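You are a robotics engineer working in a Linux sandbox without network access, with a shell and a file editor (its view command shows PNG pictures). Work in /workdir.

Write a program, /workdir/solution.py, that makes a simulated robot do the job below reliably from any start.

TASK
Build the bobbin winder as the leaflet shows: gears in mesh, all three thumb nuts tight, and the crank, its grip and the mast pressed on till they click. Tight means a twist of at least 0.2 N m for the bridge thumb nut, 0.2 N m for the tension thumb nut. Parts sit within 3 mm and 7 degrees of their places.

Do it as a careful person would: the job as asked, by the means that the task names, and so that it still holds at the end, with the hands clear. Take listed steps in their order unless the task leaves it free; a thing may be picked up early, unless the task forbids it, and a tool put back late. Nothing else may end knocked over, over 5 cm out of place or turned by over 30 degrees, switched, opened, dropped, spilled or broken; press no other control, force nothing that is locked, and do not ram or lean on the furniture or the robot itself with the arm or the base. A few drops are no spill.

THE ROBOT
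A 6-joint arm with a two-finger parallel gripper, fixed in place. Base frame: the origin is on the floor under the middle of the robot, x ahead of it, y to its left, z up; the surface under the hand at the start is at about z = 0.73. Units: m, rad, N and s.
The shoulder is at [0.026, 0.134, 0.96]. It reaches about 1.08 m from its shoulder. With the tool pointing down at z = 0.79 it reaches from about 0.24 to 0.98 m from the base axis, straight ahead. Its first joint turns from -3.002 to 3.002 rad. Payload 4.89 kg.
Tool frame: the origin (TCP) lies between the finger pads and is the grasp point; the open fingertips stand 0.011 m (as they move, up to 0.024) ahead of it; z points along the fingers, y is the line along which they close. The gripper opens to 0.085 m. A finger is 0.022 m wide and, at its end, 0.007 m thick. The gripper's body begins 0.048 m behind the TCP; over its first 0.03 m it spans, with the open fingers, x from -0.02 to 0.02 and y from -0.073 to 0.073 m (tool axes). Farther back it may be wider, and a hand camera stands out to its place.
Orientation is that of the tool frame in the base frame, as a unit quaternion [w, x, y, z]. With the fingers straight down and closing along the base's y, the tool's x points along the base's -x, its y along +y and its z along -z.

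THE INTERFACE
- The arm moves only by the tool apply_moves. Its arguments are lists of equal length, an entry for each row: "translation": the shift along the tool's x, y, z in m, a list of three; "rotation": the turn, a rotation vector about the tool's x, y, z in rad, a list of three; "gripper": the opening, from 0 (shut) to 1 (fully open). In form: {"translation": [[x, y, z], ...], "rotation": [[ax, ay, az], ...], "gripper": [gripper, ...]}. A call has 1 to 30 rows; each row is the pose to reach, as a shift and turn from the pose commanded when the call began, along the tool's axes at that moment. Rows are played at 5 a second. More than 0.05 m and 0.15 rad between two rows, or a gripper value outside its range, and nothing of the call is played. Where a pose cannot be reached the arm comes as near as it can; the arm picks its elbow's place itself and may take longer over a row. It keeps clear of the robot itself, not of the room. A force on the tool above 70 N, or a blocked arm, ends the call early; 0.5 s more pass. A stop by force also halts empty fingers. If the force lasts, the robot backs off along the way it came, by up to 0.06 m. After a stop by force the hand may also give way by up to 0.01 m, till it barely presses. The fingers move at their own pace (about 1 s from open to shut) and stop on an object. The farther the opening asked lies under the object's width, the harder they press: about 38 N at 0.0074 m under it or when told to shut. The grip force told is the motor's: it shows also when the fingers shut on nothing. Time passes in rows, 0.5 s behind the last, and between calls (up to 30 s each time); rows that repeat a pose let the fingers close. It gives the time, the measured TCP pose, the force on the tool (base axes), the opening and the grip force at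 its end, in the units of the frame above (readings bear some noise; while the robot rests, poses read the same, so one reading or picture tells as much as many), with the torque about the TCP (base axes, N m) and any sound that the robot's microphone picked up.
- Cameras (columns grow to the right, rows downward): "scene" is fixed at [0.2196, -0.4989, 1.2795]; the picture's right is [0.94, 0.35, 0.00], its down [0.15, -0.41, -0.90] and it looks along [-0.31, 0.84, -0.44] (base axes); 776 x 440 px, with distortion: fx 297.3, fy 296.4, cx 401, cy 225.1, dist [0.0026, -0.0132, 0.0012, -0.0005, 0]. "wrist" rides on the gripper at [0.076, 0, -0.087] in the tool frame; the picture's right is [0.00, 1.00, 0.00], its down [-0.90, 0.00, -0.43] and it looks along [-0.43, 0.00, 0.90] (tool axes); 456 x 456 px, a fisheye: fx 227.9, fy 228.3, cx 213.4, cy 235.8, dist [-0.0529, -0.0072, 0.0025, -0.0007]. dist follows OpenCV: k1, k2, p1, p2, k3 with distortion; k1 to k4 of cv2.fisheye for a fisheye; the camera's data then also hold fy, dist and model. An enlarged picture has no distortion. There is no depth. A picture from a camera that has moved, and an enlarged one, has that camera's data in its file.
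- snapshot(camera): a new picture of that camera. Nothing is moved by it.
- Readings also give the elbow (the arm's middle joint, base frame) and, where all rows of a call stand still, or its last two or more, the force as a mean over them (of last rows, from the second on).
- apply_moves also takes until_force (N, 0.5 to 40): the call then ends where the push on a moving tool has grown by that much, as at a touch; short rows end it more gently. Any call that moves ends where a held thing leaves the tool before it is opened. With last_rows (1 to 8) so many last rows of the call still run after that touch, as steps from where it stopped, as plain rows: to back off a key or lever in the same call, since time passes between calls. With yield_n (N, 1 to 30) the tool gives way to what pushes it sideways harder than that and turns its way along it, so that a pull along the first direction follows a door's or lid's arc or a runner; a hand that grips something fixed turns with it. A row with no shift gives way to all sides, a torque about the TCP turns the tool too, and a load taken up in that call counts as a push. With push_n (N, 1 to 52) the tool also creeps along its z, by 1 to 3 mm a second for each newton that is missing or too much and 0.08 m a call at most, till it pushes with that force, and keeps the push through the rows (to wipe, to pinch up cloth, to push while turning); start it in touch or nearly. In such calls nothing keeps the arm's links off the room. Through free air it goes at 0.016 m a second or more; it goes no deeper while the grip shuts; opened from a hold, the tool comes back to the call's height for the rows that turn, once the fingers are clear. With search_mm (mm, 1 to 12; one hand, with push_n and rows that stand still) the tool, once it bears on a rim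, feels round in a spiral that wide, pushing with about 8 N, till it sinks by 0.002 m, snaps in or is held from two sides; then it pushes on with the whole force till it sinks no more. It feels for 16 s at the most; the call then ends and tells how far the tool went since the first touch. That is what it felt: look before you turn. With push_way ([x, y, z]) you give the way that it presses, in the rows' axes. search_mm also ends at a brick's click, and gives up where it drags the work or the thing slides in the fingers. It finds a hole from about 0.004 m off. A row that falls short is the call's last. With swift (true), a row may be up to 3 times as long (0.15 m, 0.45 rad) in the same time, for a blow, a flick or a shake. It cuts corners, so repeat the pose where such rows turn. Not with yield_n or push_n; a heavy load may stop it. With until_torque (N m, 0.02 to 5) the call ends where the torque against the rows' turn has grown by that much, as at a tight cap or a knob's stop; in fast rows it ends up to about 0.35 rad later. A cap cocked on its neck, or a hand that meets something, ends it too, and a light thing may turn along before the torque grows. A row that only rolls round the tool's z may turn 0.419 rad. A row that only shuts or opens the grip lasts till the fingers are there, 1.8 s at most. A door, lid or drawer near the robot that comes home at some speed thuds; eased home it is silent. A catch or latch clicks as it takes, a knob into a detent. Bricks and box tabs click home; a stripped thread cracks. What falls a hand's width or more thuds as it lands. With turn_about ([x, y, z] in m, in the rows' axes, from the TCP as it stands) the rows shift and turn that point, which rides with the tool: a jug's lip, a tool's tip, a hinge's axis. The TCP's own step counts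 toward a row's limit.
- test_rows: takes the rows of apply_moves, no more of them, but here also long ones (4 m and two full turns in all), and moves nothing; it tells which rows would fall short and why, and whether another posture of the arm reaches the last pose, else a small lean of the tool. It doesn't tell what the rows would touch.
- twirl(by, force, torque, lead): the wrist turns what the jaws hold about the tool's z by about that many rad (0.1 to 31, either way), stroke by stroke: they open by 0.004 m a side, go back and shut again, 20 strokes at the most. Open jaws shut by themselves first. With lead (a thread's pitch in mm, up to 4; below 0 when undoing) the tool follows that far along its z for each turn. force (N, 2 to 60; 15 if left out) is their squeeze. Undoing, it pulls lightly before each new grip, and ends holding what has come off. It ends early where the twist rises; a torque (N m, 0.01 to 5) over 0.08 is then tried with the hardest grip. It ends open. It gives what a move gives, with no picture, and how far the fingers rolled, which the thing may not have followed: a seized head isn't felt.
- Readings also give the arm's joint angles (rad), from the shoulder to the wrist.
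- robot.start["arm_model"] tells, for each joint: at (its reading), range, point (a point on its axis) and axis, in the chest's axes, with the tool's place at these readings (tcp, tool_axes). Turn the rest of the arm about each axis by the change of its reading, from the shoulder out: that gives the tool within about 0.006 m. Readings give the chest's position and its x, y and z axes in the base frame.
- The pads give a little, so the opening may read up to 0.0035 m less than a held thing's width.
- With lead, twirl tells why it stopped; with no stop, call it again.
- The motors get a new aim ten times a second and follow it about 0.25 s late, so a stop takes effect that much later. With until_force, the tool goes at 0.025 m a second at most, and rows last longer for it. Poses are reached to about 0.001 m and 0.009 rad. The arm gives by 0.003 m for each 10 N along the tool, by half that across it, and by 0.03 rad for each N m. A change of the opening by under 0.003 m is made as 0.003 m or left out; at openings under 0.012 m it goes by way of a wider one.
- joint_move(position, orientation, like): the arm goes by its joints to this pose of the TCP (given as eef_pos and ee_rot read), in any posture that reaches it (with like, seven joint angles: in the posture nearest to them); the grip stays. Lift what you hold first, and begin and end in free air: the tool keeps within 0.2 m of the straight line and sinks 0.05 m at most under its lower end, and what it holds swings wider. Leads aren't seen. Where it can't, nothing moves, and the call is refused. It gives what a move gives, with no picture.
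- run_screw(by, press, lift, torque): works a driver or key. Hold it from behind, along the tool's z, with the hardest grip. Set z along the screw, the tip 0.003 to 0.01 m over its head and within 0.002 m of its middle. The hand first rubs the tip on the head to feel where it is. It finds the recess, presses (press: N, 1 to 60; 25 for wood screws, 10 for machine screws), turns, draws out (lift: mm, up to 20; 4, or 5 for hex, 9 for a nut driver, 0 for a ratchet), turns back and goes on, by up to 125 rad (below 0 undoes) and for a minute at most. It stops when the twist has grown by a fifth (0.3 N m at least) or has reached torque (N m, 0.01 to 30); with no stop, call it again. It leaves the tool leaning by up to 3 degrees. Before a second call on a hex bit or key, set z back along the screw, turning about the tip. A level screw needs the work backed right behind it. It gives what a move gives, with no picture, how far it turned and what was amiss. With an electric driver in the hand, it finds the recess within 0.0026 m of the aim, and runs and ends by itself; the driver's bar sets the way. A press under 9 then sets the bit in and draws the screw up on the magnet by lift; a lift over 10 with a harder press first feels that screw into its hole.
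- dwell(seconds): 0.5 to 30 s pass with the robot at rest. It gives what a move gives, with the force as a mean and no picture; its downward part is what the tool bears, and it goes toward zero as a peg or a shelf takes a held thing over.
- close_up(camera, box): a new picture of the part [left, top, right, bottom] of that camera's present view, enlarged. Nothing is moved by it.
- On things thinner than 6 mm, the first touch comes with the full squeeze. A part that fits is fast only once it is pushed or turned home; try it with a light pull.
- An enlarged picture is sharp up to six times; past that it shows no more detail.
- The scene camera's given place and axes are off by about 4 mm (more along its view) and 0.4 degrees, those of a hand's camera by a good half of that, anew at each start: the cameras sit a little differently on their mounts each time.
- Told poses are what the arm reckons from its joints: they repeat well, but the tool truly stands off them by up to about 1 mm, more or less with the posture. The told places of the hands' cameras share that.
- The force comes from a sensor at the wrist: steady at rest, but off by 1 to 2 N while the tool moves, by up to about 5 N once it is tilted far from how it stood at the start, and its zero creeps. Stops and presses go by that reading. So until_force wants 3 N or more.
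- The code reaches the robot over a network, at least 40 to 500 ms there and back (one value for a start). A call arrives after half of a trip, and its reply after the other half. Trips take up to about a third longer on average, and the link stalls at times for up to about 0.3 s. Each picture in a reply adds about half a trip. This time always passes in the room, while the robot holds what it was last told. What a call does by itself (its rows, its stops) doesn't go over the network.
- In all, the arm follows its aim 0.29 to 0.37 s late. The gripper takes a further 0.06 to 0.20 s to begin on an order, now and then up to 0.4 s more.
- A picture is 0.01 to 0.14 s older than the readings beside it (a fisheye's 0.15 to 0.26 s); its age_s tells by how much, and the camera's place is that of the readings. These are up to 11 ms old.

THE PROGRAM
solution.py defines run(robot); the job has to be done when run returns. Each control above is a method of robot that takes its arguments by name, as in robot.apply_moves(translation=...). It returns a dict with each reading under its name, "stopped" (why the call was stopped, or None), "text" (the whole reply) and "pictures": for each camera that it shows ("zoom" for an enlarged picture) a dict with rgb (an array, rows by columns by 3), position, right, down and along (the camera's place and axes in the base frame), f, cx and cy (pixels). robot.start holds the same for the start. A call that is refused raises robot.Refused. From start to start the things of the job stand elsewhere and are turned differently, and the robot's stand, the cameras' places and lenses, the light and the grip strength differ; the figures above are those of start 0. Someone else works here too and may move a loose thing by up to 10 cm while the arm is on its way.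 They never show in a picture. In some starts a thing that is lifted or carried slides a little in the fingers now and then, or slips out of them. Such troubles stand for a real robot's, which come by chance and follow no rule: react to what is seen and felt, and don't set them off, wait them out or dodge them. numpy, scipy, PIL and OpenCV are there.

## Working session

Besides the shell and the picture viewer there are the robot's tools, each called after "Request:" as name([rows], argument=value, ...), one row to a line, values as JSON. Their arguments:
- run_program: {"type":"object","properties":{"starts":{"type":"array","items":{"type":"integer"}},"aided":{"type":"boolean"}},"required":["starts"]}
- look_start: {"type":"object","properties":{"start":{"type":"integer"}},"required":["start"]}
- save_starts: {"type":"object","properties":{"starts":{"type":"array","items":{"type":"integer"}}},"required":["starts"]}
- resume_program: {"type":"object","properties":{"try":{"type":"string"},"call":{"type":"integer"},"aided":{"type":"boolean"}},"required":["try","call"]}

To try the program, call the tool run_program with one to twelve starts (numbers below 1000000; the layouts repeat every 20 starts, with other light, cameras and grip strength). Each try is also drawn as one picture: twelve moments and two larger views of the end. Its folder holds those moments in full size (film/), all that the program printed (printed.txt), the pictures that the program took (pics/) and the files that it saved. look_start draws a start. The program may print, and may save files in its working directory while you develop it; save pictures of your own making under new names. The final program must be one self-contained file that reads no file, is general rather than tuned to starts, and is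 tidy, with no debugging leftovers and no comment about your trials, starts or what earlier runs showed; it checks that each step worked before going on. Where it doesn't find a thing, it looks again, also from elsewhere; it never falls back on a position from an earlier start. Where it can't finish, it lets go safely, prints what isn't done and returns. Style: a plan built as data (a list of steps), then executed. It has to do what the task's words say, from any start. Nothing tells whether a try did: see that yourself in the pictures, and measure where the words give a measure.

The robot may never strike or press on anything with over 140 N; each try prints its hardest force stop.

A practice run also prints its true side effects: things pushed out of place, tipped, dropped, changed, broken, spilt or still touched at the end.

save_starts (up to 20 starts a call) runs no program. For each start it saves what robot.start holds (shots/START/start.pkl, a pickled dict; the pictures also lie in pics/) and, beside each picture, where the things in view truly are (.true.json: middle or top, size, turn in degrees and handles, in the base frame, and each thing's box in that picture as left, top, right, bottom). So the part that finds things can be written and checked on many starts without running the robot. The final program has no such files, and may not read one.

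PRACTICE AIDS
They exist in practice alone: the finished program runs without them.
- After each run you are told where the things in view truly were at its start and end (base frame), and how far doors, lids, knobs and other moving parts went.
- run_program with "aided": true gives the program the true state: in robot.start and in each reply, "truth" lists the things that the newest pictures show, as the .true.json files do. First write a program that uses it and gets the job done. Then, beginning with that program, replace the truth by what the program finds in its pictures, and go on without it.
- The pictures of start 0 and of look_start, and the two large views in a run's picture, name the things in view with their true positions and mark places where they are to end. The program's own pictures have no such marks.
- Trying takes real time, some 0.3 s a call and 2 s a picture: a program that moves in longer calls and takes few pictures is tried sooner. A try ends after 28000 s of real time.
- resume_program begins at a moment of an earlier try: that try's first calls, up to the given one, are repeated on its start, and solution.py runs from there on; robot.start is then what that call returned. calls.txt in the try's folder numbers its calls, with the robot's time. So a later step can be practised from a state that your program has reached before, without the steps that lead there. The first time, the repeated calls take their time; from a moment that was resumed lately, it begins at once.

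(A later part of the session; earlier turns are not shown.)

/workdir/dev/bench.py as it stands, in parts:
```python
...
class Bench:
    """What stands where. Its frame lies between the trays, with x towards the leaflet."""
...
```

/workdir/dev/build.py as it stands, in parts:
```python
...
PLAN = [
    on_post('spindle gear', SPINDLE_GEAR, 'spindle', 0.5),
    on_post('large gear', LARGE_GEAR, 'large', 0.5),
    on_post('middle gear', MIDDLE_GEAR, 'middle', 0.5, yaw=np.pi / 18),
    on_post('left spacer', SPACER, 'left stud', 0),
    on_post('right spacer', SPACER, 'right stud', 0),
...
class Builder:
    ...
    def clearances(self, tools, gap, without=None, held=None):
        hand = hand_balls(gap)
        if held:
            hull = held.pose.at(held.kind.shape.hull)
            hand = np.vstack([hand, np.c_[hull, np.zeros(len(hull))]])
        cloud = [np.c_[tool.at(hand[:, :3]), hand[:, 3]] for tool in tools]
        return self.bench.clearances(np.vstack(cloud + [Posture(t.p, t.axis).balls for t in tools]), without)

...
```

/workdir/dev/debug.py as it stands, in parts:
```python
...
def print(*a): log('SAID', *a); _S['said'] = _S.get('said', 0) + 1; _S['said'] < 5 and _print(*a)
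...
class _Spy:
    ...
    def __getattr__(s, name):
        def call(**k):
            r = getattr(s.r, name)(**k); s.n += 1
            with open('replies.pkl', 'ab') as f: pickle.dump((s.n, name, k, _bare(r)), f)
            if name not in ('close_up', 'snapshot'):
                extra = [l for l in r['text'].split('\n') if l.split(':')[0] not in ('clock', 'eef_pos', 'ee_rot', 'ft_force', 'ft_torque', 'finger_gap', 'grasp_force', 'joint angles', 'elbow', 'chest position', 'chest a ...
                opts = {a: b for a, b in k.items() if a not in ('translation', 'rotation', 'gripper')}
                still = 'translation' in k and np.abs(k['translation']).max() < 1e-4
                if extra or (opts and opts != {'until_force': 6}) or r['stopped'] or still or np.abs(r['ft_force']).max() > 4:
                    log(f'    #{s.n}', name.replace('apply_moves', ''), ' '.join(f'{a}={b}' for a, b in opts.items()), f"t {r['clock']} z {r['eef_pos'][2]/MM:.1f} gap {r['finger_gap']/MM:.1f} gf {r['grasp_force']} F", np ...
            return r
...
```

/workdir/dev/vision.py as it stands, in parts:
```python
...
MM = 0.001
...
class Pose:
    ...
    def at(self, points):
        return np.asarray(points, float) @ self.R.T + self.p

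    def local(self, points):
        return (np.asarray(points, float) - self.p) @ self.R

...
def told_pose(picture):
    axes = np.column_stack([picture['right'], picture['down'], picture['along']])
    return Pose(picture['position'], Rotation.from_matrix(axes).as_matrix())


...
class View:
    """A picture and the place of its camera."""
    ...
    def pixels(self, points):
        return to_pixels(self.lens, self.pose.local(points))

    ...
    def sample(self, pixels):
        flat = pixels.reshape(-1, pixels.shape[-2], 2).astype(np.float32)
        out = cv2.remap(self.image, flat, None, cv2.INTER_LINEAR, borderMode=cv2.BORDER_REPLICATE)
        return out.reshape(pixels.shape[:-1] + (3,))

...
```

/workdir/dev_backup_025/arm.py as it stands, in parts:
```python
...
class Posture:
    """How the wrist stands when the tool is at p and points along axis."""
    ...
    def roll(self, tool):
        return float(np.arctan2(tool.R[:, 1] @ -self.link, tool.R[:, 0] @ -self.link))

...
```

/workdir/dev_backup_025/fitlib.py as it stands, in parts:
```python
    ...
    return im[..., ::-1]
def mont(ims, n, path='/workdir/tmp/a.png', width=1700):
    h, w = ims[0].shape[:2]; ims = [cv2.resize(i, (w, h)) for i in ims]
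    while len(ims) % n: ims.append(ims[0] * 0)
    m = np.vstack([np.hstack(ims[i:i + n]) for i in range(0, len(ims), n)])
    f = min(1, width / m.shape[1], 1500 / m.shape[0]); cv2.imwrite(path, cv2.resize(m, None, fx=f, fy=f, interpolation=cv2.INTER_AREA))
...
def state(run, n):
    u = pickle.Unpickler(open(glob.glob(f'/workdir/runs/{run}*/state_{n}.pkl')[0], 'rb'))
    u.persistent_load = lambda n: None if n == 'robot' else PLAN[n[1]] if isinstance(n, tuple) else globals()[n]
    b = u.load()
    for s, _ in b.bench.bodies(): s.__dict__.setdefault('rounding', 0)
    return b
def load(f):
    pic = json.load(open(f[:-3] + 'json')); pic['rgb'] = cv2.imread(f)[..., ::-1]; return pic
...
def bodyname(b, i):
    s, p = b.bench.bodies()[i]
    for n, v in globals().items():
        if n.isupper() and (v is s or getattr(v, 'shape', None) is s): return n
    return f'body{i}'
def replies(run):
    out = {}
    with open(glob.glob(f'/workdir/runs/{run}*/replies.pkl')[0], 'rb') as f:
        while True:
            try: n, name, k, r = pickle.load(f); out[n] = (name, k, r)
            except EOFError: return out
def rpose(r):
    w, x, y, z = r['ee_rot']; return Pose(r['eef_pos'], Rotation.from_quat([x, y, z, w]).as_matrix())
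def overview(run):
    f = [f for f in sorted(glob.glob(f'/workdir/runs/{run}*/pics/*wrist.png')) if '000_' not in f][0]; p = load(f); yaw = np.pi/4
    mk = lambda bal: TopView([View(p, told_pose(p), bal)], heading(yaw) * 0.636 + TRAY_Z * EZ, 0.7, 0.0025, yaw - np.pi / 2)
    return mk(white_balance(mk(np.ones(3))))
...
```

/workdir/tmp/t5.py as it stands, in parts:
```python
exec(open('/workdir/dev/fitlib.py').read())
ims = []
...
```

```bash
cd /workdir && grep -c "leant" runs/02*/log.txt | grep -v ":0"; grep -h "leant" runs/02*/log.txt | cut -c1-60,120-260 | head; cat > tmp/t9.py <<'E'
exec(open('/workdir/dev/fitlib.py').read())
run = '026_start6'; R = replies(run); b = state(run, 215)
print(R[228][2].keys())
for n in range(226, 237):
    name, k, r = R[n]
    if name != 'apply_moves': continue
    t = rpose(r); P = Posture(t.p, t.axis)
    print(n, len(k['translation']), t.p, t.axis, 'roll', round(P.roll(t), 2), 'wrist', P.wrist, P.knuckle, P.forearm, 'elbow', r.get('elbow'), r.get('joint angles'))
    cl = b.bench.clearances(P.balls); print('   ', bodyname(b, cl.argmin()), cl.min())
print([ (s.blocks/MM, p.p, p.yaw) for s, p in b.bench.furniture], b.bench.front.p, b.bench.front.yaw)
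E
python3 tmp/t9.py; ls runs/026_start6
```

```text
runs/026_start6/log.txt:2
    #234   t 365.4 z 778.8 gap 31.9 gf 0.1 F [-0.8  0.4  1.3dest press of base, trunk or arm so far: 64 N
    #235   t 368.9 z 814.4 gap 85.2 gf 0.1 F [ 0.1  0.2 -0.1dest press of base, trunk or arm so far: 67 N
dict_keys(['stopped', 'text', 'clock', 'eef_pos', 'ee_rot', 'ft_force', 'mean force', 'ft_torque', 'finger_gap', 'grasp_force', 'joint angles', 'elbow', "joints allow a turn about the tool's z of", 'chest position', 'chest axes', 'truth', 'pictures'])
227 10 [0.74 0.23 0.77] [ 0.45  0.34 -0.83] roll 0.05 wrist [0.63 0.15 0.97] [0.55 0.15 0.92] [0.55 0.01 0.92] elbow [0.3561, 0.0159, 1.2639] [0.03, 0.773, 0.0, 1.852, 3.128, 1.244, -0.047]
    BENCH_TOP 0.03
228 2 [0.74 0.23 0.77] [ 0.45  0.34 -0.83] roll 0.05 wrist [0.63 0.15 0.97] [0.55 0.15 0.92] [0.55 0.01 0.92] elbow [0.3561, 0.0159, 1.2639] [0.03, 0.773, 0.0, 1.852, 3.128, 1.244, -0.047]
    BENCH_TOP 0.03
230 3 [0.74 0.23 0.79] [ 0.45  0.34 -0.83] roll 0.05 wrist [0.63 0.15 0.99] [0.55 0.15 0.94] [0.55 0.01 0.94] elbow [0.346, 0.015, 1.2739] [0.03, 0.738, 0.0, 1.855, 3.098, 1.244, -0.047]
    BENCH_TOP 0.03
231 21 [0.68 0.13 0.78] [-0.53  0.69 -0.5 ] roll -0.39 wrist [ 0.81 -0.04  0.9 ] [ 0.75 -0.02  0.98] [ 0.72 -0.15  0.98] elbow [0.402, -0.072, 1.2019] [-0.227, 0.965, 0.0, 1.196, 1.234, 0.99, 0.387]
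    BENCH_TOP 0.03
232 19 [0.68 0.13 0.76] [-0.53  0.69 -0.5 ] roll -0.39 wrist [ 0.81 -0.04  0.88] [ 0.75 -0.02  0.96] [ 0.72 -0.15  0.96] elbow [0.4079, -0.074, 1.1929] [-0.229, 0.991, 0.0, 1.201, 1.265, 0.99, 0.386]
    BENCH_TOP 0.03
233 2 [0.68 0.13 0.76] [-0.53  0.69 -0.5 ] roll -0.39 wrist [ 0.81 -0.04  0.88] [ 0.75 -0.02  0.96] [ 0.72 -0.15  0.96] elbow [0.4079, -0.074, 1.1929] [-0.229, 0.991, 0.0, 1.201, 1.265, 0.99, 0.386]
    BENCH_TOP 0.03
234 5 [0.69 0.11 0.78] [-0.53  0.68 -0.5 ] roll -0.37 wrist [ 0.82 -0.06  0.9 ] [ 0.76 -0.04  0.98] [ 0.73 -0.17  0.98] elbow [0.4111, -0.082, 1.1851] [-0.25, 1.012, 0.0, 1.112, 1.18, 1.011, 0.368]
    BENCH_TOP 0.03
235 13 [0.71 0.09 0.81] [ 0.01 -0.   -1.  ] roll -0.84 wrist [0.71 0.09 1.06] [0.61 0.1  1.06] [ 0.6  -0.04  1.06] elbow [0.3041, -0.0101, 1.308] [-0.072, 0.613, 0.0, 1.658, 2.278, 1.574, 0.838]
    BENCH_TOP 0.03
[(array([[[  -3.  , -213.71,  -20.  ],
        [ 100.  ,  213.71,  325.  ]]]), array([0.56, 0.53, 0.73]), 0.785398163397449), (array([[[ 62.42, 453.73,   0.  ],
        [329.71, 679.56,  75.  ]]]), array([0.41, 0.42, 0.73]), 0.8103121797931836)] [0.27 0.26 0.73] 0.7853121797931836
calls.txt
film
film.png
fits.pkl
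log.txt
o001_survey_stock.png
o002_survey_stock.png
o003_left_thumb_nut_locate.png
o004_left_thumb_nut_measure.png
o005_left_thumb_nut_measure.png
o006_left_thumb_nut_measure.png
o007_left_thumb_nut_measure.png
o008_left_thumb_nut_measure.png
o009_left_thumb_nut_measure.png
o010_left_thumb_nut_fit.png
o011_left_thumb_nut_stock.png
o012_left_thumb_nut_locate.png
o013_left_thumb_nut_measure.png
o014_left_thumb_nut_measure.png
o015_left_thumb_nut_measure.png
o016_left_thumb_nut_measure.png
o017_left_thumb_nut_measure.png
o018_left_thumb_nut_measure.png
o019_left_thumb_nut_fit.png
o020_tension_thumb_nut_locate.png
o021_tension_thumb_nut_measure.png
o022_tension_thumb_nut_measure.png
o023_tension_thumb_nut_measure.png
o024_tension_thumb_nut_measure.png
o025_tension_thumb_nut_measure.png
o026_tension_thumb_nut_measure.png
o027_tension_thumb_nut_measure.png
o028_tension_thumb_nut_measure.png
o029_tension_thumb_nut_measure.png
o030_tension_thumb_nut_measure.png
o031_tension_thumb_nut_measure.png
o032_tension_thumb_nut_measure.png
o033_tension_thumb_nut_fit.png
o034_tension_thumb_nut_locate.png
o035_tension_thumb_nut_measure.png
o036_tension_thumb_nut_measure.png
o037_tension_thumb_nut_measure.png
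o038_tension_thumb_nut_measure.png
o039_tension_thumb_nut_measure.png
o040_tension_thumb_nut_measure.png
o041_tension_thumb_nut_fit.png
o042_tension_thumb_nut_stock.png
o043_tension_thumb_nut_locate.png
o044_tension_thumb_nut_measure.png
o045_tension_thumb_nut_measure.png
o046_tension_thumb_nut_measure.png
o047_tension_thumb_nut_measure.png
o048_tension_thumb_nut_measure.png
o049_tension_thumb_nut_measure.png
o050_tension_thumb_nut_fit.png
o051_spring_locate.png
o052_spring_measure.png
o053_spring_measure.png
o054_spring_measure.png
o055_spring_measure.png
o056_spring_measure.png
o057_spring_measure.png
o058_spring_fit.png
o059_spring_stock.png
o060_spring_stock.png
o061_spring_stock.png
o062_spring_locate.png
o063_spring_measure.png
o064_spring_measure.png
o065_spring_measure.png
o066_spring_measure.png
o067_spring_measure.png
o068_spring_measure.png
o069_spring_fit.png
o070_felt_locate.png
o071_felt_measure.png
o072_felt_measure.png
o073_felt_measure.png
o074_felt_measure.png
o075_felt_measure.png
o076_felt_measure.png
o077_felt_measure.png
o078_felt_measure.png
o079_felt_measure.png
o080_felt_measure.png
o081_felt_fit.png
o082_felt_stock.png
o083_felt_locate.png
o084_felt_measure.png
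o085_felt_measure.png
o086_felt_measure.png
o087_felt_measure.png
o088_felt_measure.png
o089_felt_measure.png
o090_felt_measure.png
o091_felt_measure.png
o092_felt_measure.png
o093_felt_measure.png
o094_felt_fit.png
o095_crank_grip_locate.png
o096_crank_grip_measure.png
o097_crank_grip_measure.png
o098_crank_grip_measure.png
o099_crank_grip_measure.png
o1000_thread_cone_measure.png
o1001_thread_cone_measure.png
o1002_thread_cone_measure.png
o1003_thread_cone_measure.png
o1004_thread_cone_measure.png
o1005_thread_cone_measure.png
o1006_thread_cone_measure.png
o1007_thread_cone_measure.png
o1008_thread_cone_measure.png
o1009_thread_cone_measure.png
o100_crank_grip_measure.png
o1010_thread_cone_measure.png
o1011_thread_cone_measure.png
o1012_thread_cone_measure.png
o1013_thread_cone_measure.png
o1014_thread_cone_measure.png
o1015_thread_cone_measure.png
o1016_thread_cone_measure.png
o1017_thread_cone_measure.png
o1018_thread_cone_fit.png
o1019_thread_cone_locate.png
o101_crank_grip_measure.png
o1020_thread_cone_measure.png
o1021_thread_cone_measure.png
o1022_thread_cone_measure.png
o1023_thread_cone_measure.png
o1024_thread_cone_measure.png
o1025_thread_cone_measure.png
o1026_thread_cone_measure.png
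o1027_thread_cone_measure.png
o1028_thread_cone_measure.png
o1029_thread_cone_measure.png
o102_crank_grip_measure.png
o1030_thread_cone_measure.png
o1031_thread_cone_measure.png
o1032_thread_cone_measure.png
o1033_thread_cone_measure.png
o1034_thread_cone_measure.png
o1035_thread_cone_measure.png
o1036_thread_cone_measure.png
o1037_thread_cone_measure.png
o1038_thread_cone_measure.png
o1039_thread_cone_measure.png
o103_crank_grip_measure.png
o1040_thread_cone_measure.png
o1041_thread_cone_measure.png
o1042_thread_cone_measure.png
o1043_thread_cone_measure.png
o1044_thread_cone_measure.png
o1045_thread_cone_measure.png
o1046_thread_cone_measure.png
o1047_thread_cone_measure.png
o1048_thread_cone_measure.png
o1049_thread_cone_measure.png
o104_crank_grip_measure.png
o1050_thread_cone_measure.png
o1051_thread_cone_measure.png
o1052_thread_cone_fit.png
o1053_thread_cone_locate.png
o1054_thread_cone_measure.png
o1055_thread_cone_measure.png
o1056_thread_cone_measure.png
o1057_thread_cone_measure.png
o1058_thread_cone_measure.png
o1059_thread_cone_measure.png
o105_crank_grip_measure.png
o1060_thread_cone_measure.png
o1061_thread_cone_measure.png
o1062_thread_cone_measure.png
o1063_thread_cone_measure.png
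o1064_thread_cone_measure.png
o1065_thread_cone_measure.png
o1066_thread_cone_measure.png
o1067_thread_cone_measure.png
o1068_thread_cone_measure.png
o1069_thread_cone_measure.png
o106_crank_grip_measure.png
o1070_thread_cone_measure.png
o1071_thread_cone_measure.png
o1072_thread_cone_measure.png
o1073_thread_cone_measure.png
o1074_thread_cone_measure.png
o1075_thread_cone_measure.png
o1076_thread_cone_measure.png
o1077_thread_cone_measure.png
o1078_thread_cone_measure.png
o1079_thread_cone_measure.png
o107_crank_grip_measure.png
o1080_thread_cone_measure.png
o1081_thread_cone_measure.png
o1082_thread_cone_measure.png
o1083_thread_cone_measure.png
o1084_thread_cone_measure.png
o1085_thread_cone_measure.png
o1086_thread_cone_fit.png
o1087_thread_cone_locate.png
o1088_thread_cone_measure.png
o1089_thread_cone_measure.png
o108_crank_grip_locate.png
o1090_thread_cone_measure.png
o1091_thread_cone_measure.png
o1092_thread_cone_measure.png
o1093_thread_cone_measure.png
o1094_thread_cone_measure.png
o1095_thread_cone_measure.png
o1096_thread_cone_measure.png
o1097_thread_cone_measure.png
o1098_thread_cone_measure.png
o1099_thread_cone_measure.png
o109_crank_grip_measure.png
o1100_thread_cone_measure.png
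o1101_thread_cone_measure.png
o1102_thread_cone_measure.png
o1103_thread_cone_measure.png
o1104_thread_cone_measure.png
o1105_thread_cone_measure.png
o1106_thread_cone_measure.png
o1107_thread_cone_measure.png
o1108_thread_cone_measure.png
o1109_thread_cone_measure.png
o110_crank_grip_measure.png
o1110_thread_cone_measure.png
o1111_thread_cone_measure.png
o1112_thread_cone_measure.png
o1113_thread_cone_measure.png
o1114_thread_cone_measure.png
o1115_thread_cone_measure.png
o1116_thread_cone_measure.png
o1117_thread_cone_measure.png
o1118_thread_cone_measure.png
o1119_thread_cone_measure.png
o111_crank_grip_measure.png
o1120_thread_cone_fit.png
o1121_thread_cone_locate.png
o1122_thread_cone_measure.png
o1123_thread_cone_measure.png
o1124_thread_cone_measure.png
o1125_thread_cone_measure.png
o1126_thread_cone_measure.png
o1127_thread_cone_measure.png
o1128_thread_cone_measure.png
o1129_thread_cone_measure.png
o112_crank_grip_measure.png
o1130_thread_cone_measure.png
o1131_thread_cone_measure.png
o1132_thread_cone_measure.png
o1133_thread_cone_measure.png
o1134_thread_cone_measure.png
o1135_thread_cone_measure.png
o1136_thread_cone_measure.png
o1137_thread_cone_measure.png
o1138_thread_cone_measure.png
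o1139_thread_cone_measure.png
o113_crank_grip_measure.png
o1140_thread_cone_measure.png
o1141_thread_cone_measure.png
o1142_thread_cone_measure.png
o1143_thread_cone_measure.png
o1144_thread_cone_measure.png
o1145_thread_cone_measure.png
o1146_thread_cone_measure.png
o1147_thread_cone_measure.png
o1148_thread_cone_measure.png
o1149_thread_cone_measure.png
o114_crank_grip_measure.png
o1150_thread_cone_measure.png
o1151_thread_cone_measure.png
o1152_thread_cone_measure.png
o1153_thread_cone_measure.png
o1154_thread_cone_measure.png
o1155_thread_cone_measure.png
o1156_thread_cone_measure.png
o1157_thread_cone_measure.png
o1158_thread_cone_measure.png
o1159_thread_cone_measure.png
o115_crank_grip_measure.png
o1160_thread_cone_fit.png
o1161_thread_cone_locate.png
o1162_thread_cone_measure.png
o1163_thread_cone_measure.png
o1164_thread_cone_measure.png
o1165_thread_cone_measure.png
o1166_thread_cone_measure.png
o1167_thread_cone_measure.png
o1168_thread_cone_fit.png
o1169_spindle_gear_locate.png
o116_crank_grip_measure.png
o1170_spindle_gear_measure.png
o1171_spindle_gear_measure.png
o1172_spindle_gear_measure.png
o1173_spindle_gear_measure.png
o1174_spindle_gear_measure.png
o1175_spindle_gear_measure.png
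o1176_spindle_gear_fit.png
o1177_spindle_gear_stock.png
o1178_spindle_gear_locate.png
o1179_spindle_gear_measure.png
o117_crank_grip_measure.png
o1180_spindle_gear_measure.png
o1181_spindle_gear_measure.png
o1182_spindle_gear_measure.png
o1183_spindle_gear_measure.png
o1184_spindle_gear_measure.png
o1185_spindle_gear_fit.png
o1186_cone_holder_locate.png
o1187_cone_holder_measure.png
o1188_cone_holder_measure.png
o1189_cone_holder_measure.png
o118_crank_grip_measure.png
o1190_cone_holder_measure.png
o1191_cone_holder_measure.png
o1192_cone_holder_measure.png
o1193_cone_holder_fit.png
o1194_cone_holder_stock.png
o1195_cone_holder_locate.png
o1196_cone_holder_measure.png
o1197_cone_holder_measure.png
o1198_cone_holder_measure.png
o1199_cone_holder_measure.png
o119_crank_grip_measure.png
o1200_cone_holder_measure.png
o1201_cone_holder_measure.png
o1202_cone_holder_fit.png
o1203_bobbin_locate.png
o1204_bobbin_measure.png
o1205_bobbin_measure.png
o1206_bobbin_measure.png
o1207_bobbin_measure.png
o1208_bobbin_measure.png
o1209_bobbin_measure.png
o120_crank_grip_measure.png
o1210_bobbin_fit.png
o1211_bobbin_locate.png
o1212_bobbin_measure.png
o1213_bobbin_measure.png
o1214_bobbin_measure.png
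o1215_bobbin_measure.png
o1216_bobbin_measure.png
o1217_bobbin_measure.png
o1218_bobbin_locate.png
o1219_bobbin_measure.png
o121_crank_grip_fit.png
o1220_bobbin_measure.png
o1221_bobbin_measure.png
o1222_bobbin_measure.png
o1223_bobbin_measure.png
o1224_bobbin_measure.png
o1225_bobbin_locate.png
o1226_bobbin_measure.png
o1227_bobbin_measure.png
o1228_bobbin_measure.png
o1229_bobbin_measure.png
o122_crank_grip_locate.png
o1230_bobbin_measure.png
o1231_bobbin_measure.png
o1232_bobbin_fit.png
o1233_bobbin_locate.png
o1234_bobbin_measure.png
o1235_bobbin_measure.png
o1236_bobbin_measure.png
o1237_bobbin_measure.png
o1238_bobbin_measure.png
o1239_bobbin_measure.png
o123_crank_grip_measure.png
o1240_bobbin_fit.png
o1241_bobbin_locate.png
o1242_bobbin_measure.png
o1243_bobbin_measure.png
o1244_bobbin_measure.png
o1245_bobbin_measure.png
o1246_bobbin_measure.png
o1247_bobbin_measure.png
o1248_bobbin_fit.png
o1249_bobbin_locate.png
o124_crank_grip_measure.png
o1250_bobbin_measure.png
o1251_bobbin_measure.png
o1252_bobbin_measure.png
o1253_bobbin_measure.png
o1254_bobbin_measure.png
o1255_bobbin_measure.png
o1256_bobbin_fit.png
o1257_bobbin_locate.png
o1258_bobbin_measure.png
o1259_bobbin_measure.png
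o125_crank_grip_measure.png
o1260_bobbin_measure.png
o1261_bobbin_measure.png
o1262_bobbin_measure.png
o1263_bobbin_measure.png
o1264_bobbin_fit.png
o1265_bobbin_locate.png
o1266_bobbin_measure.png
o1267_bobbin_measure.png
o1268_bobbin_measure.png
o1269_bobbin_measure.png
o126_crank_grip_measure.png
o1270_bobbin_measure.png
o1271_bobbin_measure.png
o1272_bobbin_fit.png
o1273_bobbin_locate.png
o1274_bobbin_measure.png
o1275_bobbin_measure.png
o1276_bobbin_measure.png
o1277_bobbin_measure.png
o1278_bobbin_measure.png
o1279_bobbin_measure.png
o127_crank_grip_measure.png
o1280_bobbin_fit.png
o1281_bobbin_locate.png
o1282_bobbin_measure.png
o1283_bobbin_measure.png
o1284_bobbin_measure.png
o1285_bobbin_measure.png
o1286_bobbin_measure.png
o1287_bobbin_measure.png
o1288_bobbin_fit.png
o1289_bobbin_locate.png
o128_crank_grip_measure.png
o1290_bobbin_measure.png
o1291_bobbin_measure.png
o1292_bobbin_measure.png
o1293_bobbin_measure.png
o1294_bobbin_measure.png
o1295_bobbin_measure.png
o1296_bobbin_fit.png
o1297_bobbin_locate.png
o1298_bobbin_measure.png
o1299_bobbin_measure.png
o129_crank_grip_fit.png
o1300_bobbin_measure.png
o1301_bobbin_measure.png
o1302_bobbin_measure.png
o1303_bobbin_measure.png
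o1304_bobbin_fit.png
o1305_bobbin_locate.png
o1306_bobbin_measure.png
o1307_bobbin_measure.png
o1308_bobbin_measure.png
o1309_bobbin_measure.png
o130_crank_grip_stock.png
o1310_bobbin_measure.png
o1311_bobbin_measure.png
o1312_bobbin_fit.png
o1313_bobbin_locate.png
o1314_bobbin_measure.png
o1315_bobbin_measure.png
o1316_bobbin_measure.png
o1317_bobbin_measure.png
< truncated lines 477-856 >
...rip_measure.png
o476_crank_grip_measure.png
o477_crank_grip_measure.png
o478_crank_grip_measure.png
o479_crank_grip_measure.png
o480_crank_grip_measure.png
o481_crank_grip_measure.png
o482_crank_grip_measure.png
o483_crank_grip_measure.png
o484_crank_grip_stock.png
o485_crank_grip_locate.png
o486_crank_grip_measure.png
o487_crank_grip_measure.png
o488_crank_grip_measure.png
o489_crank_grip_measure.png
o490_crank_grip_measure.png
o491_crank_grip_measure.png
o492_crank_grip_measure.png
o493_crank_grip_measure.png
o494_crank_grip_measure.png
o495_crank_grip_measure.png
o496_crank_grip_measure.png
o497_crank_grip_measure.png
o498_crank_grip_measure.png
o499_crank_grip_measure.png
o500_crank_grip_measure.png
o501_crank_grip_measure.png
o502_crank_grip_measure.png
o503_crank_grip_measure.png
o504_crank_grip_measure.png
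o505_crank_grip_measure.png
o506_crank_grip_measure.png
o507_crank_grip_measure.png
o508_crank_grip_measure.png
o509_crank_grip_measure.png
o510_crank_grip_measure.png
o511_crank_grip_measure.png
o512_crank_grip_measure.png
o513_crank_grip_measure.png
o514_crank_grip_measure.png
o515_crank_grip_measure.png
o516_crank_grip_measure.png
o517_crank_grip_measure.png
o518_crank_grip_measure.png
o519_crank_grip_measure.png
o520_crank_grip_measure.png
o521_crank_grip_measure.png
o522_crank_grip_locate.png
o523_crank_grip_measure.png
o524_crank_grip_measure.png
o525_crank_grip_measure.png
o526_crank_grip_measure.png
o527_crank_grip_measure.png
o528_crank_grip_measure.png
o529_crank_grip_measure.png
o530_crank_grip_measure.png
o531_crank_grip_measure.png
o532_crank_grip_measure.png
o533_crank_grip_measure.png
o534_crank_grip_measure.png
o535_crank_grip_measure.png
o536_crank_grip_measure.png
o537_crank_grip_measure.png
o538_crank_grip_measure.png
o539_crank_grip_measure.png
o540_crank_grip_measure.png
o541_crank_grip_measure.png
o542_crank_grip_measure.png
o543_crank_grip_measure.png
o544_crank_grip_measure.png
o545_crank_grip_measure.png
o546_crank_grip_measure.png
o547_crank_grip_stock.png
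o548_crank_grip_locate.png
o549_crank_grip_measure.png
o550_crank_grip_measure.png
o551_crank_grip_measure.png
o552_crank_grip_measure.png
o553_crank_grip_measure.png
o554_crank_grip_measure.png
o555_crank_grip_measure.png
o556_crank_grip_measure.png
o557_crank_grip_measure.png
o558_crank_grip_measure.png
o559_crank_grip_measure.png
o560_crank_grip_measure.png
o561_crank_grip_measure.png
o562_crank_grip_measure.png
o563_crank_grip_measure.png
o564_crank_grip_measure.png
o565_crank_grip_measure.png
o566_crank_grip_measure.png
o567_crank_grip_measure.png
o568_crank_grip_measure.png
o569_crank_grip_measure.png
o570_crank_grip_measure.png
o571_crank_grip_measure.png
o572_crank_grip_measure.png
o573_crank_grip_locate.png
o574_crank_grip_measure.png
o575_crank_grip_measure.png
o576_crank_grip_measure.png
o577_crank_grip_measure.png
o578_crank_grip_measure.png
o579_crank_grip_measure.png
o580_crank_grip_measure.png
o581_crank_grip_measure.png
o582_crank_grip_measure.png
o583_crank_grip_measure.png
o584_crank_grip_measure.png
o585_crank_grip_measure.png
o586_crank_grip_stock.png
o587_crank_grip_locate.png
o588_crank_grip_measure.png
o589_crank_grip_measure.png
o590_crank_grip_measure.png
o591_crank_grip_measure.png
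o592_crank_grip_measure.png
o593_crank_grip_measure.png
o594_crank_grip_measure.png
o595_crank_grip_measure.png
o596_crank_grip_measure.png
o597_crank_grip_measure.png
o598_crank_grip_measure.png
o599_crank_grip_measure.png
o600_crank_grip_locate.png
o601_crank_grip_measure.png
o602_crank_grip_measure.png
o603_crank_grip_measure.png
o604_crank_grip_measure.png
o605_crank_grip_measure.png
o606_crank_grip_measure.png
o607_crank_grip_measure.png
o608_crank_grip_measure.png
o609_crank_grip_measure.png
o610_crank_grip_measure.png
o611_crank_grip_measure.png
o612_crank_grip_measure.png
o613_crank_grip_measure.png
o614_crank_grip_measure.png
o615_crank_grip_measure.png
o616_crank_grip_measure.png
o617_crank_grip_measure.png
o618_crank_grip_measure.png
o619_crank_grip_measure.png
o620_crank_grip_measure.png
o621_crank_grip_measure.png
o622_crank_grip_measure.png
o623_crank_grip_measure.png
o624_crank_grip_measure.png
o625_crank_grip_measure.png
o626_crank_grip_measure.png
o627_crank_grip_measure.png
o628_crank_grip_measure.png
o629_crank_grip_measure.png
o630_crank_grip_measure.png
o631_crank_grip_measure.png
o632_crank_grip_measure.png
o633_crank_grip_measure.png
o634_crank_grip_measure.png
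o635_crank_grip_measure.png
o636_crank_grip_measure.png
o637_crank_grip_stock.png
o638_crank_grip_locate.png
o639_crank_grip_measure.png
o640_crank_grip_measure.png
o641_crank_grip_measure.png
o642_crank_grip_measure.png
o643_crank_grip_measure.png
o644_crank_grip_measure.png
o645_crank_grip_measure.png
o646_crank_grip_measure.png
o647_crank_grip_measure.png
o648_crank_grip_measure.png
o649_crank_grip_measure.png
o650_crank_grip_measure.png
o651_crank_grip_measure.png
o652_crank_grip_measure.png
o653_crank_grip_measure.png
o654_crank_grip_measure.png
o655_crank_grip_measure.png
o656_crank_grip_measure.png
o657_crank_grip_measure.png
o658_crank_grip_measure.png
o659_crank_grip_measure.png
o660_crank_grip_measure.png
o661_crank_grip_measure.png
o662_crank_grip_measure.png
o663_crank_grip_measure.png
o664_crank_grip_measure.png
o665_crank_grip_measure.png
o666_crank_grip_measure.png
o667_crank_grip_measure.png
o668_crank_grip_measure.png
o669_crank_grip_measure.png
o670_crank_grip_measure.png
o671_crank_grip_measure.png
o672_crank_grip_measure.png
o673_crank_grip_measure.png
o674_crank_grip_measure.png
o675_crank_grip_locate.png
o676_crank_grip_measure.png
o677_crank_grip_measure.png
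o678_crank_grip_measure.png
o679_crank_grip_measure.png
o680_crank_grip_measure.png
o681_crank_grip_measure.png
o682_crank_grip_measure.png
o683_crank_grip_measure.png
o684_crank_grip_measure.png
o685_crank_grip_measure.png
o686_crank_grip_measure.png
o687_crank_grip_measure.png
o688_crank_grip_measure.png
o689_crank_grip_measure.png
o690_crank_grip_measure.png
o691_crank_grip_measure.png
o692_crank_grip_measure.png
o693_crank_grip_measure.png
o694_crank_grip_measure.png
o695_crank_grip_measure.png
o696_crank_grip_measure.png
o697_crank_grip_measure.png
o698_crank_grip_measure.png
o699_crank_grip_measure.png
o700_crank_grip_measure.png
o701_crank_grip_measure.png
o702_crank_grip_measure.png
o703_crank_grip_measure.png
o704_crank_grip_measure.png
o705_crank_grip_measure.png
o706_crank_grip_measure.png
o707_crank_grip_measure.png
o708_crank_grip_measure.png
o709_crank_grip_measure.png
o710_crank_grip_measure.png
o711_crank_grip_measure.png
o712_crank_grip_stock.png
o713_crank_grip_locate.png
o714_crank_grip_measure.png
o715_crank_grip_measure.png
o716_crank_grip_measure.png
o717_crank_grip_measure.png
o718_crank_grip_measure.png
o719_crank_grip_measure.png
o720_crank_grip_measure.png
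o721_crank_grip_measure.png
o722_crank_grip_measure.png
o723_crank_grip_measure.png
o724_crank_grip_measure.png
o725_crank_grip_measure.png
o726_crank_grip_locate.png
o727_crank_grip_measure.png
o728_crank_grip_measure.png
o729_crank_grip_measure.png
o730_crank_grip_measure.png
o731_crank_grip_measure.png
o732_crank_grip_measure.png
o733_crank_grip_measure.png
o734_crank_grip_measure.png
o735_crank_grip_measure.png
o736_crank_grip_measure.png
o737_crank_grip_measure.png
o738_crank_grip_measure.png
o739_crank_grip_measure.png
o740_crank_grip_measure.png
o741_crank_grip_measure.png
o742_crank_grip_measure.png
o743_crank_grip_measure.png
o744_crank_grip_measure.png
o745_crank_grip_measure.png
o746_crank_grip_measure.png
o747_crank_grip_measure.png
o748_crank_grip_measure.png
o749_crank_grip_measure.png
o750_crank_grip_measure.png
o751_crank_grip_measure.png
o752_crank_grip_measure.png
o753_crank_grip_measure.png
o754_crank_grip_measure.png
o755_crank_grip_measure.png
o756_crank_grip_measure.png
o757_crank_grip_measure.png
o758_crank_grip_measure.png
o759_crank_grip_measure.png
o760_crank_grip_measure.png
o761_crank_grip_measure.png
o762_crank_grip_measure.png
o763_crank_grip_stock.png
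o764_crank_grip_locate.png
o765_crank_grip_measure.png
o766_crank_grip_measure.png
o767_crank_grip_measure.png
o768_crank_grip_measure.png
o769_crank_grip_measure.png
o770_crank_grip_measure.png
o771_crank_grip_measure.png
o772_crank_grip_measure.png
o773_crank_grip_measure.png
o774_crank_grip_measure.png
o775_crank_grip_measure.png
o776_crank_grip_measure.png
o777_crank_grip_measure.png
o778_crank_grip_measure.png
o779_crank_grip_measure.png
o780_crank_grip_measure.png
o781_crank_grip_measure.png
o782_crank_grip_measure.png
o783_crank_grip_measure.png
o784_crank_grip_measure.png
o785_crank_grip_measure.png
o786_crank_grip_measure.png
o787_crank_grip_measure.png
o788_crank_grip_measure.png
o789_crank_grip_locate.png
o790_crank_grip_measure.png
o791_crank_grip_measure.png
o792_crank_grip_measure.png
o793_crank_grip_measure.png
o794_crank_grip_measure.png
o795_crank_grip_measure.png
o796_crank_grip_measure.png
o797_crank_grip_measure.png
o798_crank_grip_measure.png
o799_crank_grip_measure.png
o800_crank_grip_measure.png
o801_crank_grip_measure.png
o802_thread_cone_locate.png
o803_thread_cone_measure.png
o804_thread_cone_measure.png
o805_thread_cone_measure.png
o806_thread_cone_measure.png
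o807_thread_cone_measure.png
o808_thread_cone_measure.png
o809_thread_cone_fit.png
o810_thread_cone_stock.png
o811_thread_cone_locate.png
o812_thread_cone_measure.png
o813_thread_cone_measure.png
o814_thread_cone_measure.png
o815_thread_cone_measure.png
o816_thread_cone_measure.png
o817_thread_cone_measure.png
o818_thread_cone_measure.png
o819_thread_cone_measure.png
o820_thread_cone_measure.png
o821_thread_cone_measure.png
o822_thread_cone_measure.png
o823_thread_cone_measure.png
o824_thread_cone_measure.png
o825_thread_cone_measure.png
o826_thread_cone_measure.png
o827_thread_cone_measure.png
o828_thread_cone_measure.png
o829_thread_cone_measure.png
o830_thread_cone_measure.png
o831_thread_cone_measure.png
o832_thread_cone_measure.png
o833_thread_cone_measure.png
o834_thread_cone_measure.png
o835_thread_cone_measure.png
o836_thread_cone_fit.png
o837_thread_cone_locate.png
o838_thread_cone_measure.png
o839_thread_cone_measure.png
o840_thread_cone_measure.png
o841_thread_cone_measure.png
o842_thread_cone_measure.png
o843_thread_cone_measure.png
o844_thread_cone_measure.png
o845_thread_cone_measure.png
o846_thread_cone_measure.png
o847_thread_cone_measure.png
o848_thread_cone_measure.png
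o849_thread_cone_measure.png
o850_thread_cone_measure.png
o851_thread_cone_measure.png
o852_thread_cone_measure.png
o853_thread_cone_measure.png
o854_thread_cone_measure.png
o855_thread_cone_measure.png
o856_thread_cone_measure.png
o857_thread_cone_measure.png
o858_thread_cone_measure.png
o859_thread_cone_measure.png
o860_thread_cone_measure.png
o861_thread_cone_measure.png
o862_thread_cone_measure.png
o863_thread_cone_measure.png
o864_thread_cone_measure.png
o865_thread_cone_measure.png
o866_thread_cone_measure.png
o867_thread_cone_measure.png
o868_thread_cone_measure.png
o869_thread_cone_measure.png
o870_thread_cone_fit.png
o871_thread_cone_locate.png
o872_thread_cone_measure.png
o873_thread_cone_measure.png
o874_thread_cone_measure.png
o875_thread_cone_measure.png
o876_thread_cone_measure.png
o877_thread_cone_measure.png
o878_thread_cone_measure.png
o879_thread_cone_measure.png
o880_thread_cone_measure.png
o881_thread_cone_measure.png
o882_thread_cone_measure.png
o883_thread_cone_measure.png
o884_thread_cone_measure.png
o885_thread_cone_measure.png
o886_thread_cone_measure.png
o887_thread_cone_measure.png
o888_thread_cone_measure.png
o889_thread_cone_measure.png
o890_thread_cone_measure.png
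o891_thread_cone_measure.png
o892_thread_cone_measure.png
o893_thread_cone_measure.png
o894_thread_cone_measure.png
o895_thread_cone_measure.png
o896_thread_cone_measure.png
o897_thread_cone_measure.png
o898_thread_cone_measure.png
o899_thread_cone_measure.png
o900_thread_cone_measure.png
o901_thread_cone_measure.png
o902_thread_cone_measure.png
o903_thread_cone_measure.png
o904_thread_cone_fit.png
o905_thread_cone_locate.png
o906_thread_cone_measure.png
o907_thread_cone_measure.png
o908_thread_cone_measure.png
o909_thread_cone_measure.png
o910_thread_cone_measure.png
o911_thread_cone_measure.png
o912_thread_cone_measure.png
o913_thread_cone_measure.png
o914_thread_cone_measure.png
o915_thread_cone_measure.png
o916_thread_cone_measure.png
o917_thread_cone_measure.png
o918_thread_cone_measure.png
o919_thread_cone_measure.png
o920_thread_cone_measure.png
o921_thread_cone_measure.png
o922_thread_cone_measure.png
o923_thread_cone_measure.png
o924_thread_cone_measure.png
o925_thread_cone_measure.png
o926_thread_cone_measure.png
o927_thread_cone_measure.png
o928_thread_cone_measure.png
o929_thread_cone_measure.png
o930_thread_cone_measure.png
o931_thread_cone_measure.png
o932_thread_cone_measure.png
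o933_thread_cone_measure.png
o934_thread_cone_measure.png
o935_thread_cone_measure.png
o936_thread_cone_measure.png
o937_thread_cone_measure.png
o938_thread_cone_fit.png
o939_thread_cone_locate.png
o940_thread_cone_measure.png
o941_thread_cone_measure.png
o942_thread_cone_measure.png
o943_thread_cone_measure.png
o944_thread_cone_measure.png
o945_thread_cone_measure.png
o946_thread_cone_measure.png
o947_thread_cone_measure.png
o948_thread_cone_measure.png
o949_thread_cone_measure.png
o950_thread_cone_measure.png
o951_thread_cone_measure.png
o952_thread_cone_measure.png
o953_thread_cone_measure.png
o954_thread_cone_measure.png
o955_thread_cone_measure.png
o956_thread_cone_measure.png
o957_thread_cone_measure.png
o958_thread_cone_measure.png
o959_thread_cone_measure.png
o960_thread_cone_measure.png
o961_thread_cone_measure.png
o962_thread_cone_measure.png
o963_thread_cone_measure.png
o964_thread_cone_measure.png
o965_thread_cone_measure.png
o966_thread_cone_measure.png
o967_thread_cone_measure.png
o968_thread_cone_measure.png
o969_thread_cone_measure.png
o970_thread_cone_measure.png
o971_thread_cone_measure.png
o972_thread_cone_measure.png
o973_thread_cone_measure.png
o974_thread_cone_measure.png
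o975_thread_cone_measure.png
o976_thread_cone_measure.png
o977_thread_cone_measure.png
o978_thread_cone_fit.png
o979_thread_cone_locate.png
o980_thread_cone_measure.png
o981_thread_cone_measure.png
o982_thread_cone_measure.png
o983_thread_cone_measure.png
o984_thread_cone_measure.png
o985_thread_cone_measure.png
o986_thread_cone_measure.png
o987_thread_cone_measure.png
o988_thread_cone_measure.png
o989_thread_cone_measure.png
o990_thread_cone_measure.png
o991_thread_cone_measure.png
o992_thread_cone_measure.png
o993_thread_cone_measure.png
o994_thread_cone_measure.png
o995_thread_cone_measure.png
o996_thread_cone_measure.png
o997_thread_cone_measure.png
o998_thread_cone_measure.png
o999_thread_cone_measure.png
pics
printed.txt
replies.pkl
solution.py
state_1024.pkl
state_125.pkl
state_180.pkl
state_215.pkl
state_43.pkl
state_772.pkl
state_78.pkl
state_954.pkl
state_989.pkl
```

```bash
cd /workdir && cat > tmp/t9.py <<'E'
exec(open('/workdir/dev/fitlib.py').read())
ims = []
for run in ('026_start6', '026_start9'):
    s = cv2.imread(glob.glob(f'/workdir/runs/{run}/pics/000_scene.png')[0])
    w = cv2.imread([f for f in sorted(glob.glob(f'/workdir/runs/{run}/pics/*wrist.png')) if '000_' not in f][0])
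    ims.append(np.hstack([cv2.resize(s, (int(776 * 456 / 440), 456)), w]))
cv2.imwrite('/workdir/tmp/a.png', np.vstack(ims))
R = replies('026_start6')
for t in R[1][2]['truth']:
    if t['name'] not in [s.name for s in PLAN]: print({k: v for k, v in t.items() if k in ('name', 'centre', 'size', 'top')})
E
python3 tmp/t9.py | cut -c1-160
```

```text
{'name': 'winder base', 'centre': [0.404, 0.399, 0.765], 'size': [0.3, 0.136, 0.07]}
{'name': 'bridge spacer', 'centre': [0.59, 0.21, 0.744], 'size': [0.016, 0.016, 0.014]}
{'name': 'bridge spacer', 'centre': [0.599, 0.166, 0.744], 'size': [0.016, 0.016, 0.014]}
{'name': 'gear bridge', 'centre': [0.575, 0.275, 0.748], 'size': [0.198, 0.034, 0.006]}
{'name': 'bare steel bobbin', 'centre': [0.264, 0.647, 0.743], 'size': [0.02, 0.02, 0.012]}
{'name': 'tension disc', 'centre': [0.161, 0.592, 0.747], 'size': [0.028, 0.027, 0.004]}
{'name': 'tension disc', 'centre': [0.211, 0.541, 0.747], 'size': [0.028, 0.027, 0.004]}
{'name': 'tension felt', 'centre': [0.11, 0.643, 0.747], 'size': [0.026, 0.025, 0.004]}
{'name': 'tension spring', 'centre': [0.156, 0.536, 0.744], 'size': [0.014, 0.014, 0.015]}
{'name': 'small thread cone', 'centre': [0.348, 0.733, 0.769], 'size': [0.048, 0.048, 0.078]}
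{'name': 'bridge thumb nut', 'centre': [0.674, 0.13, 0.744], 'size': [0.026, 0.026, 0.014]}
{'name': 'bridge thumb nut', 'centre': [0.223, 0.617, 0.744], 'size': [0.026, 0.026, 0.014]}
```

View /workdir/tmp/a.png

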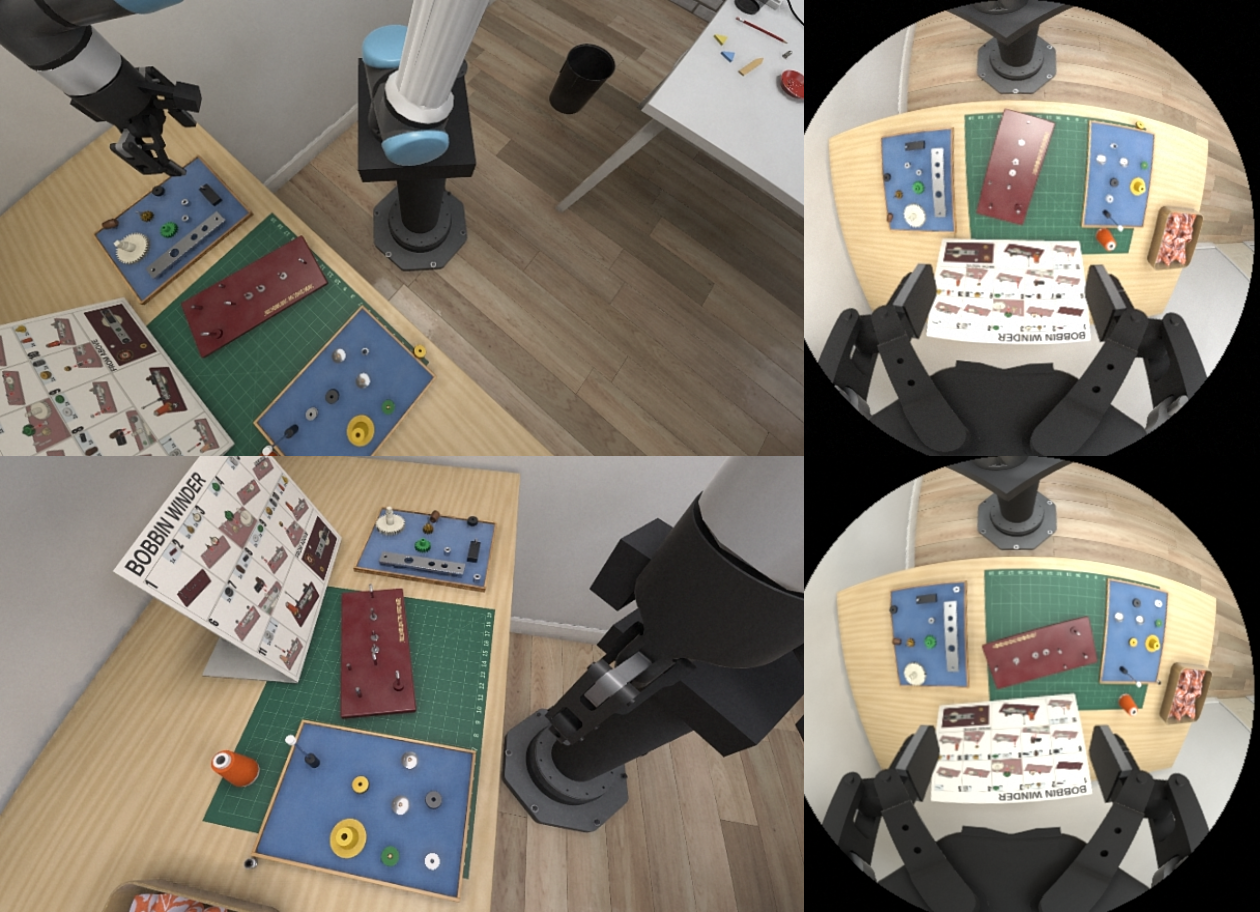

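```bash
cd /workdir && cat > tmp/t9.py <<'E'
exec(open('/workdir/dev/fitlib.py').read())
import re
done = {}
for d in sorted(glob.glob('/workdir/runs/02[0-6]_start*'), reverse=True):
    s = int(d.split('start')[-1]); L = s % 20
    if L in done: continue
    try:
        run = d.split('/')[-1]
        f = [f for f in sorted(glob.glob(f'{d}/pics/*wrist.png')) if '000_' not in f][0]; p = load(f)
        b = Bench(overview(run))
    except Exception as e: continue
    v = View(p, told_pose(p))
    x, y = np.meshgrid(np.arange(-1.0, 0.85, 0.005), np.arange(-0.5, 0.8, 0.005))
    im = v.sample(v.pixels(b.frame.at(np.dstack([y, x, 0 * x])))).clip(0, 255).astype('u1').copy()
    for yy in (-0.7, -0.6): cv2.line(im, (int((yy + 1) / .005), 0), (int((yy + 1) / .005), 30), (255, 0, 0))
    cv2.putText(im, str(s), (5, 250), 0, 0.6, (255, 0, 0), 2)
    done[L] = im[..., ::-1]
    print(s, f'{b.spread:.3f}', b.frame.p[:2], b.front.local(b.frame.p)[:2], end=' | ')
mont([done[k] for k in sorted(done)][:16], 4, width=1480)
E
python3 tmp/t9.py
```

```text
9 0.308 [0.38 0.45] [0.21 0.  ] | 8 0.301 [0.56 0.41] [0.2 0. ] | 7 0.297 [0.44 0.38] [0.21 0.01] | 6 0.298 [0.41 0.42] [0.21 0.01] | 5 0.305 [0.52 0.38] [0.21 0.01] | 4 0.305 [0.49 0.49] [0.21 0.01] | 3 0.299 [0.4  0.41] [ 0.19 -0.  ] | 2 0.304 [0.45 0.38] [ 0.2 -0. ] | 1 0.307 [0.44 0.44] [ 0.2 -0. ] | 0 0.303 [0.4  0.33] [0.2 0. ] | 52 0.304 [0.34 0.41] [0.2 0. ] | 39 0.299 [0.51 0.52] [0.2 0. ] | 38 0.296 [0.4  0.41] [ 0.19 -0.  ] | 37 0.306 [0.43 0.38] [0.2 0. ] | 36 0.300 [0.44 0.45] [ 0.2 -0. ] | 35 0.304 [0.41 0.42] [0.2 0. ] | 34 0.304 [0.45 0.52] [0.2 0. ] | 33 0.298 [0.44 0.44] [0.19 0.  ] | 31 0.304 [0.37 0.37] [ 0.2 -0. ] | 30 0.307 [0.41 0.47] [ 0.2 -0. ] | 
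```

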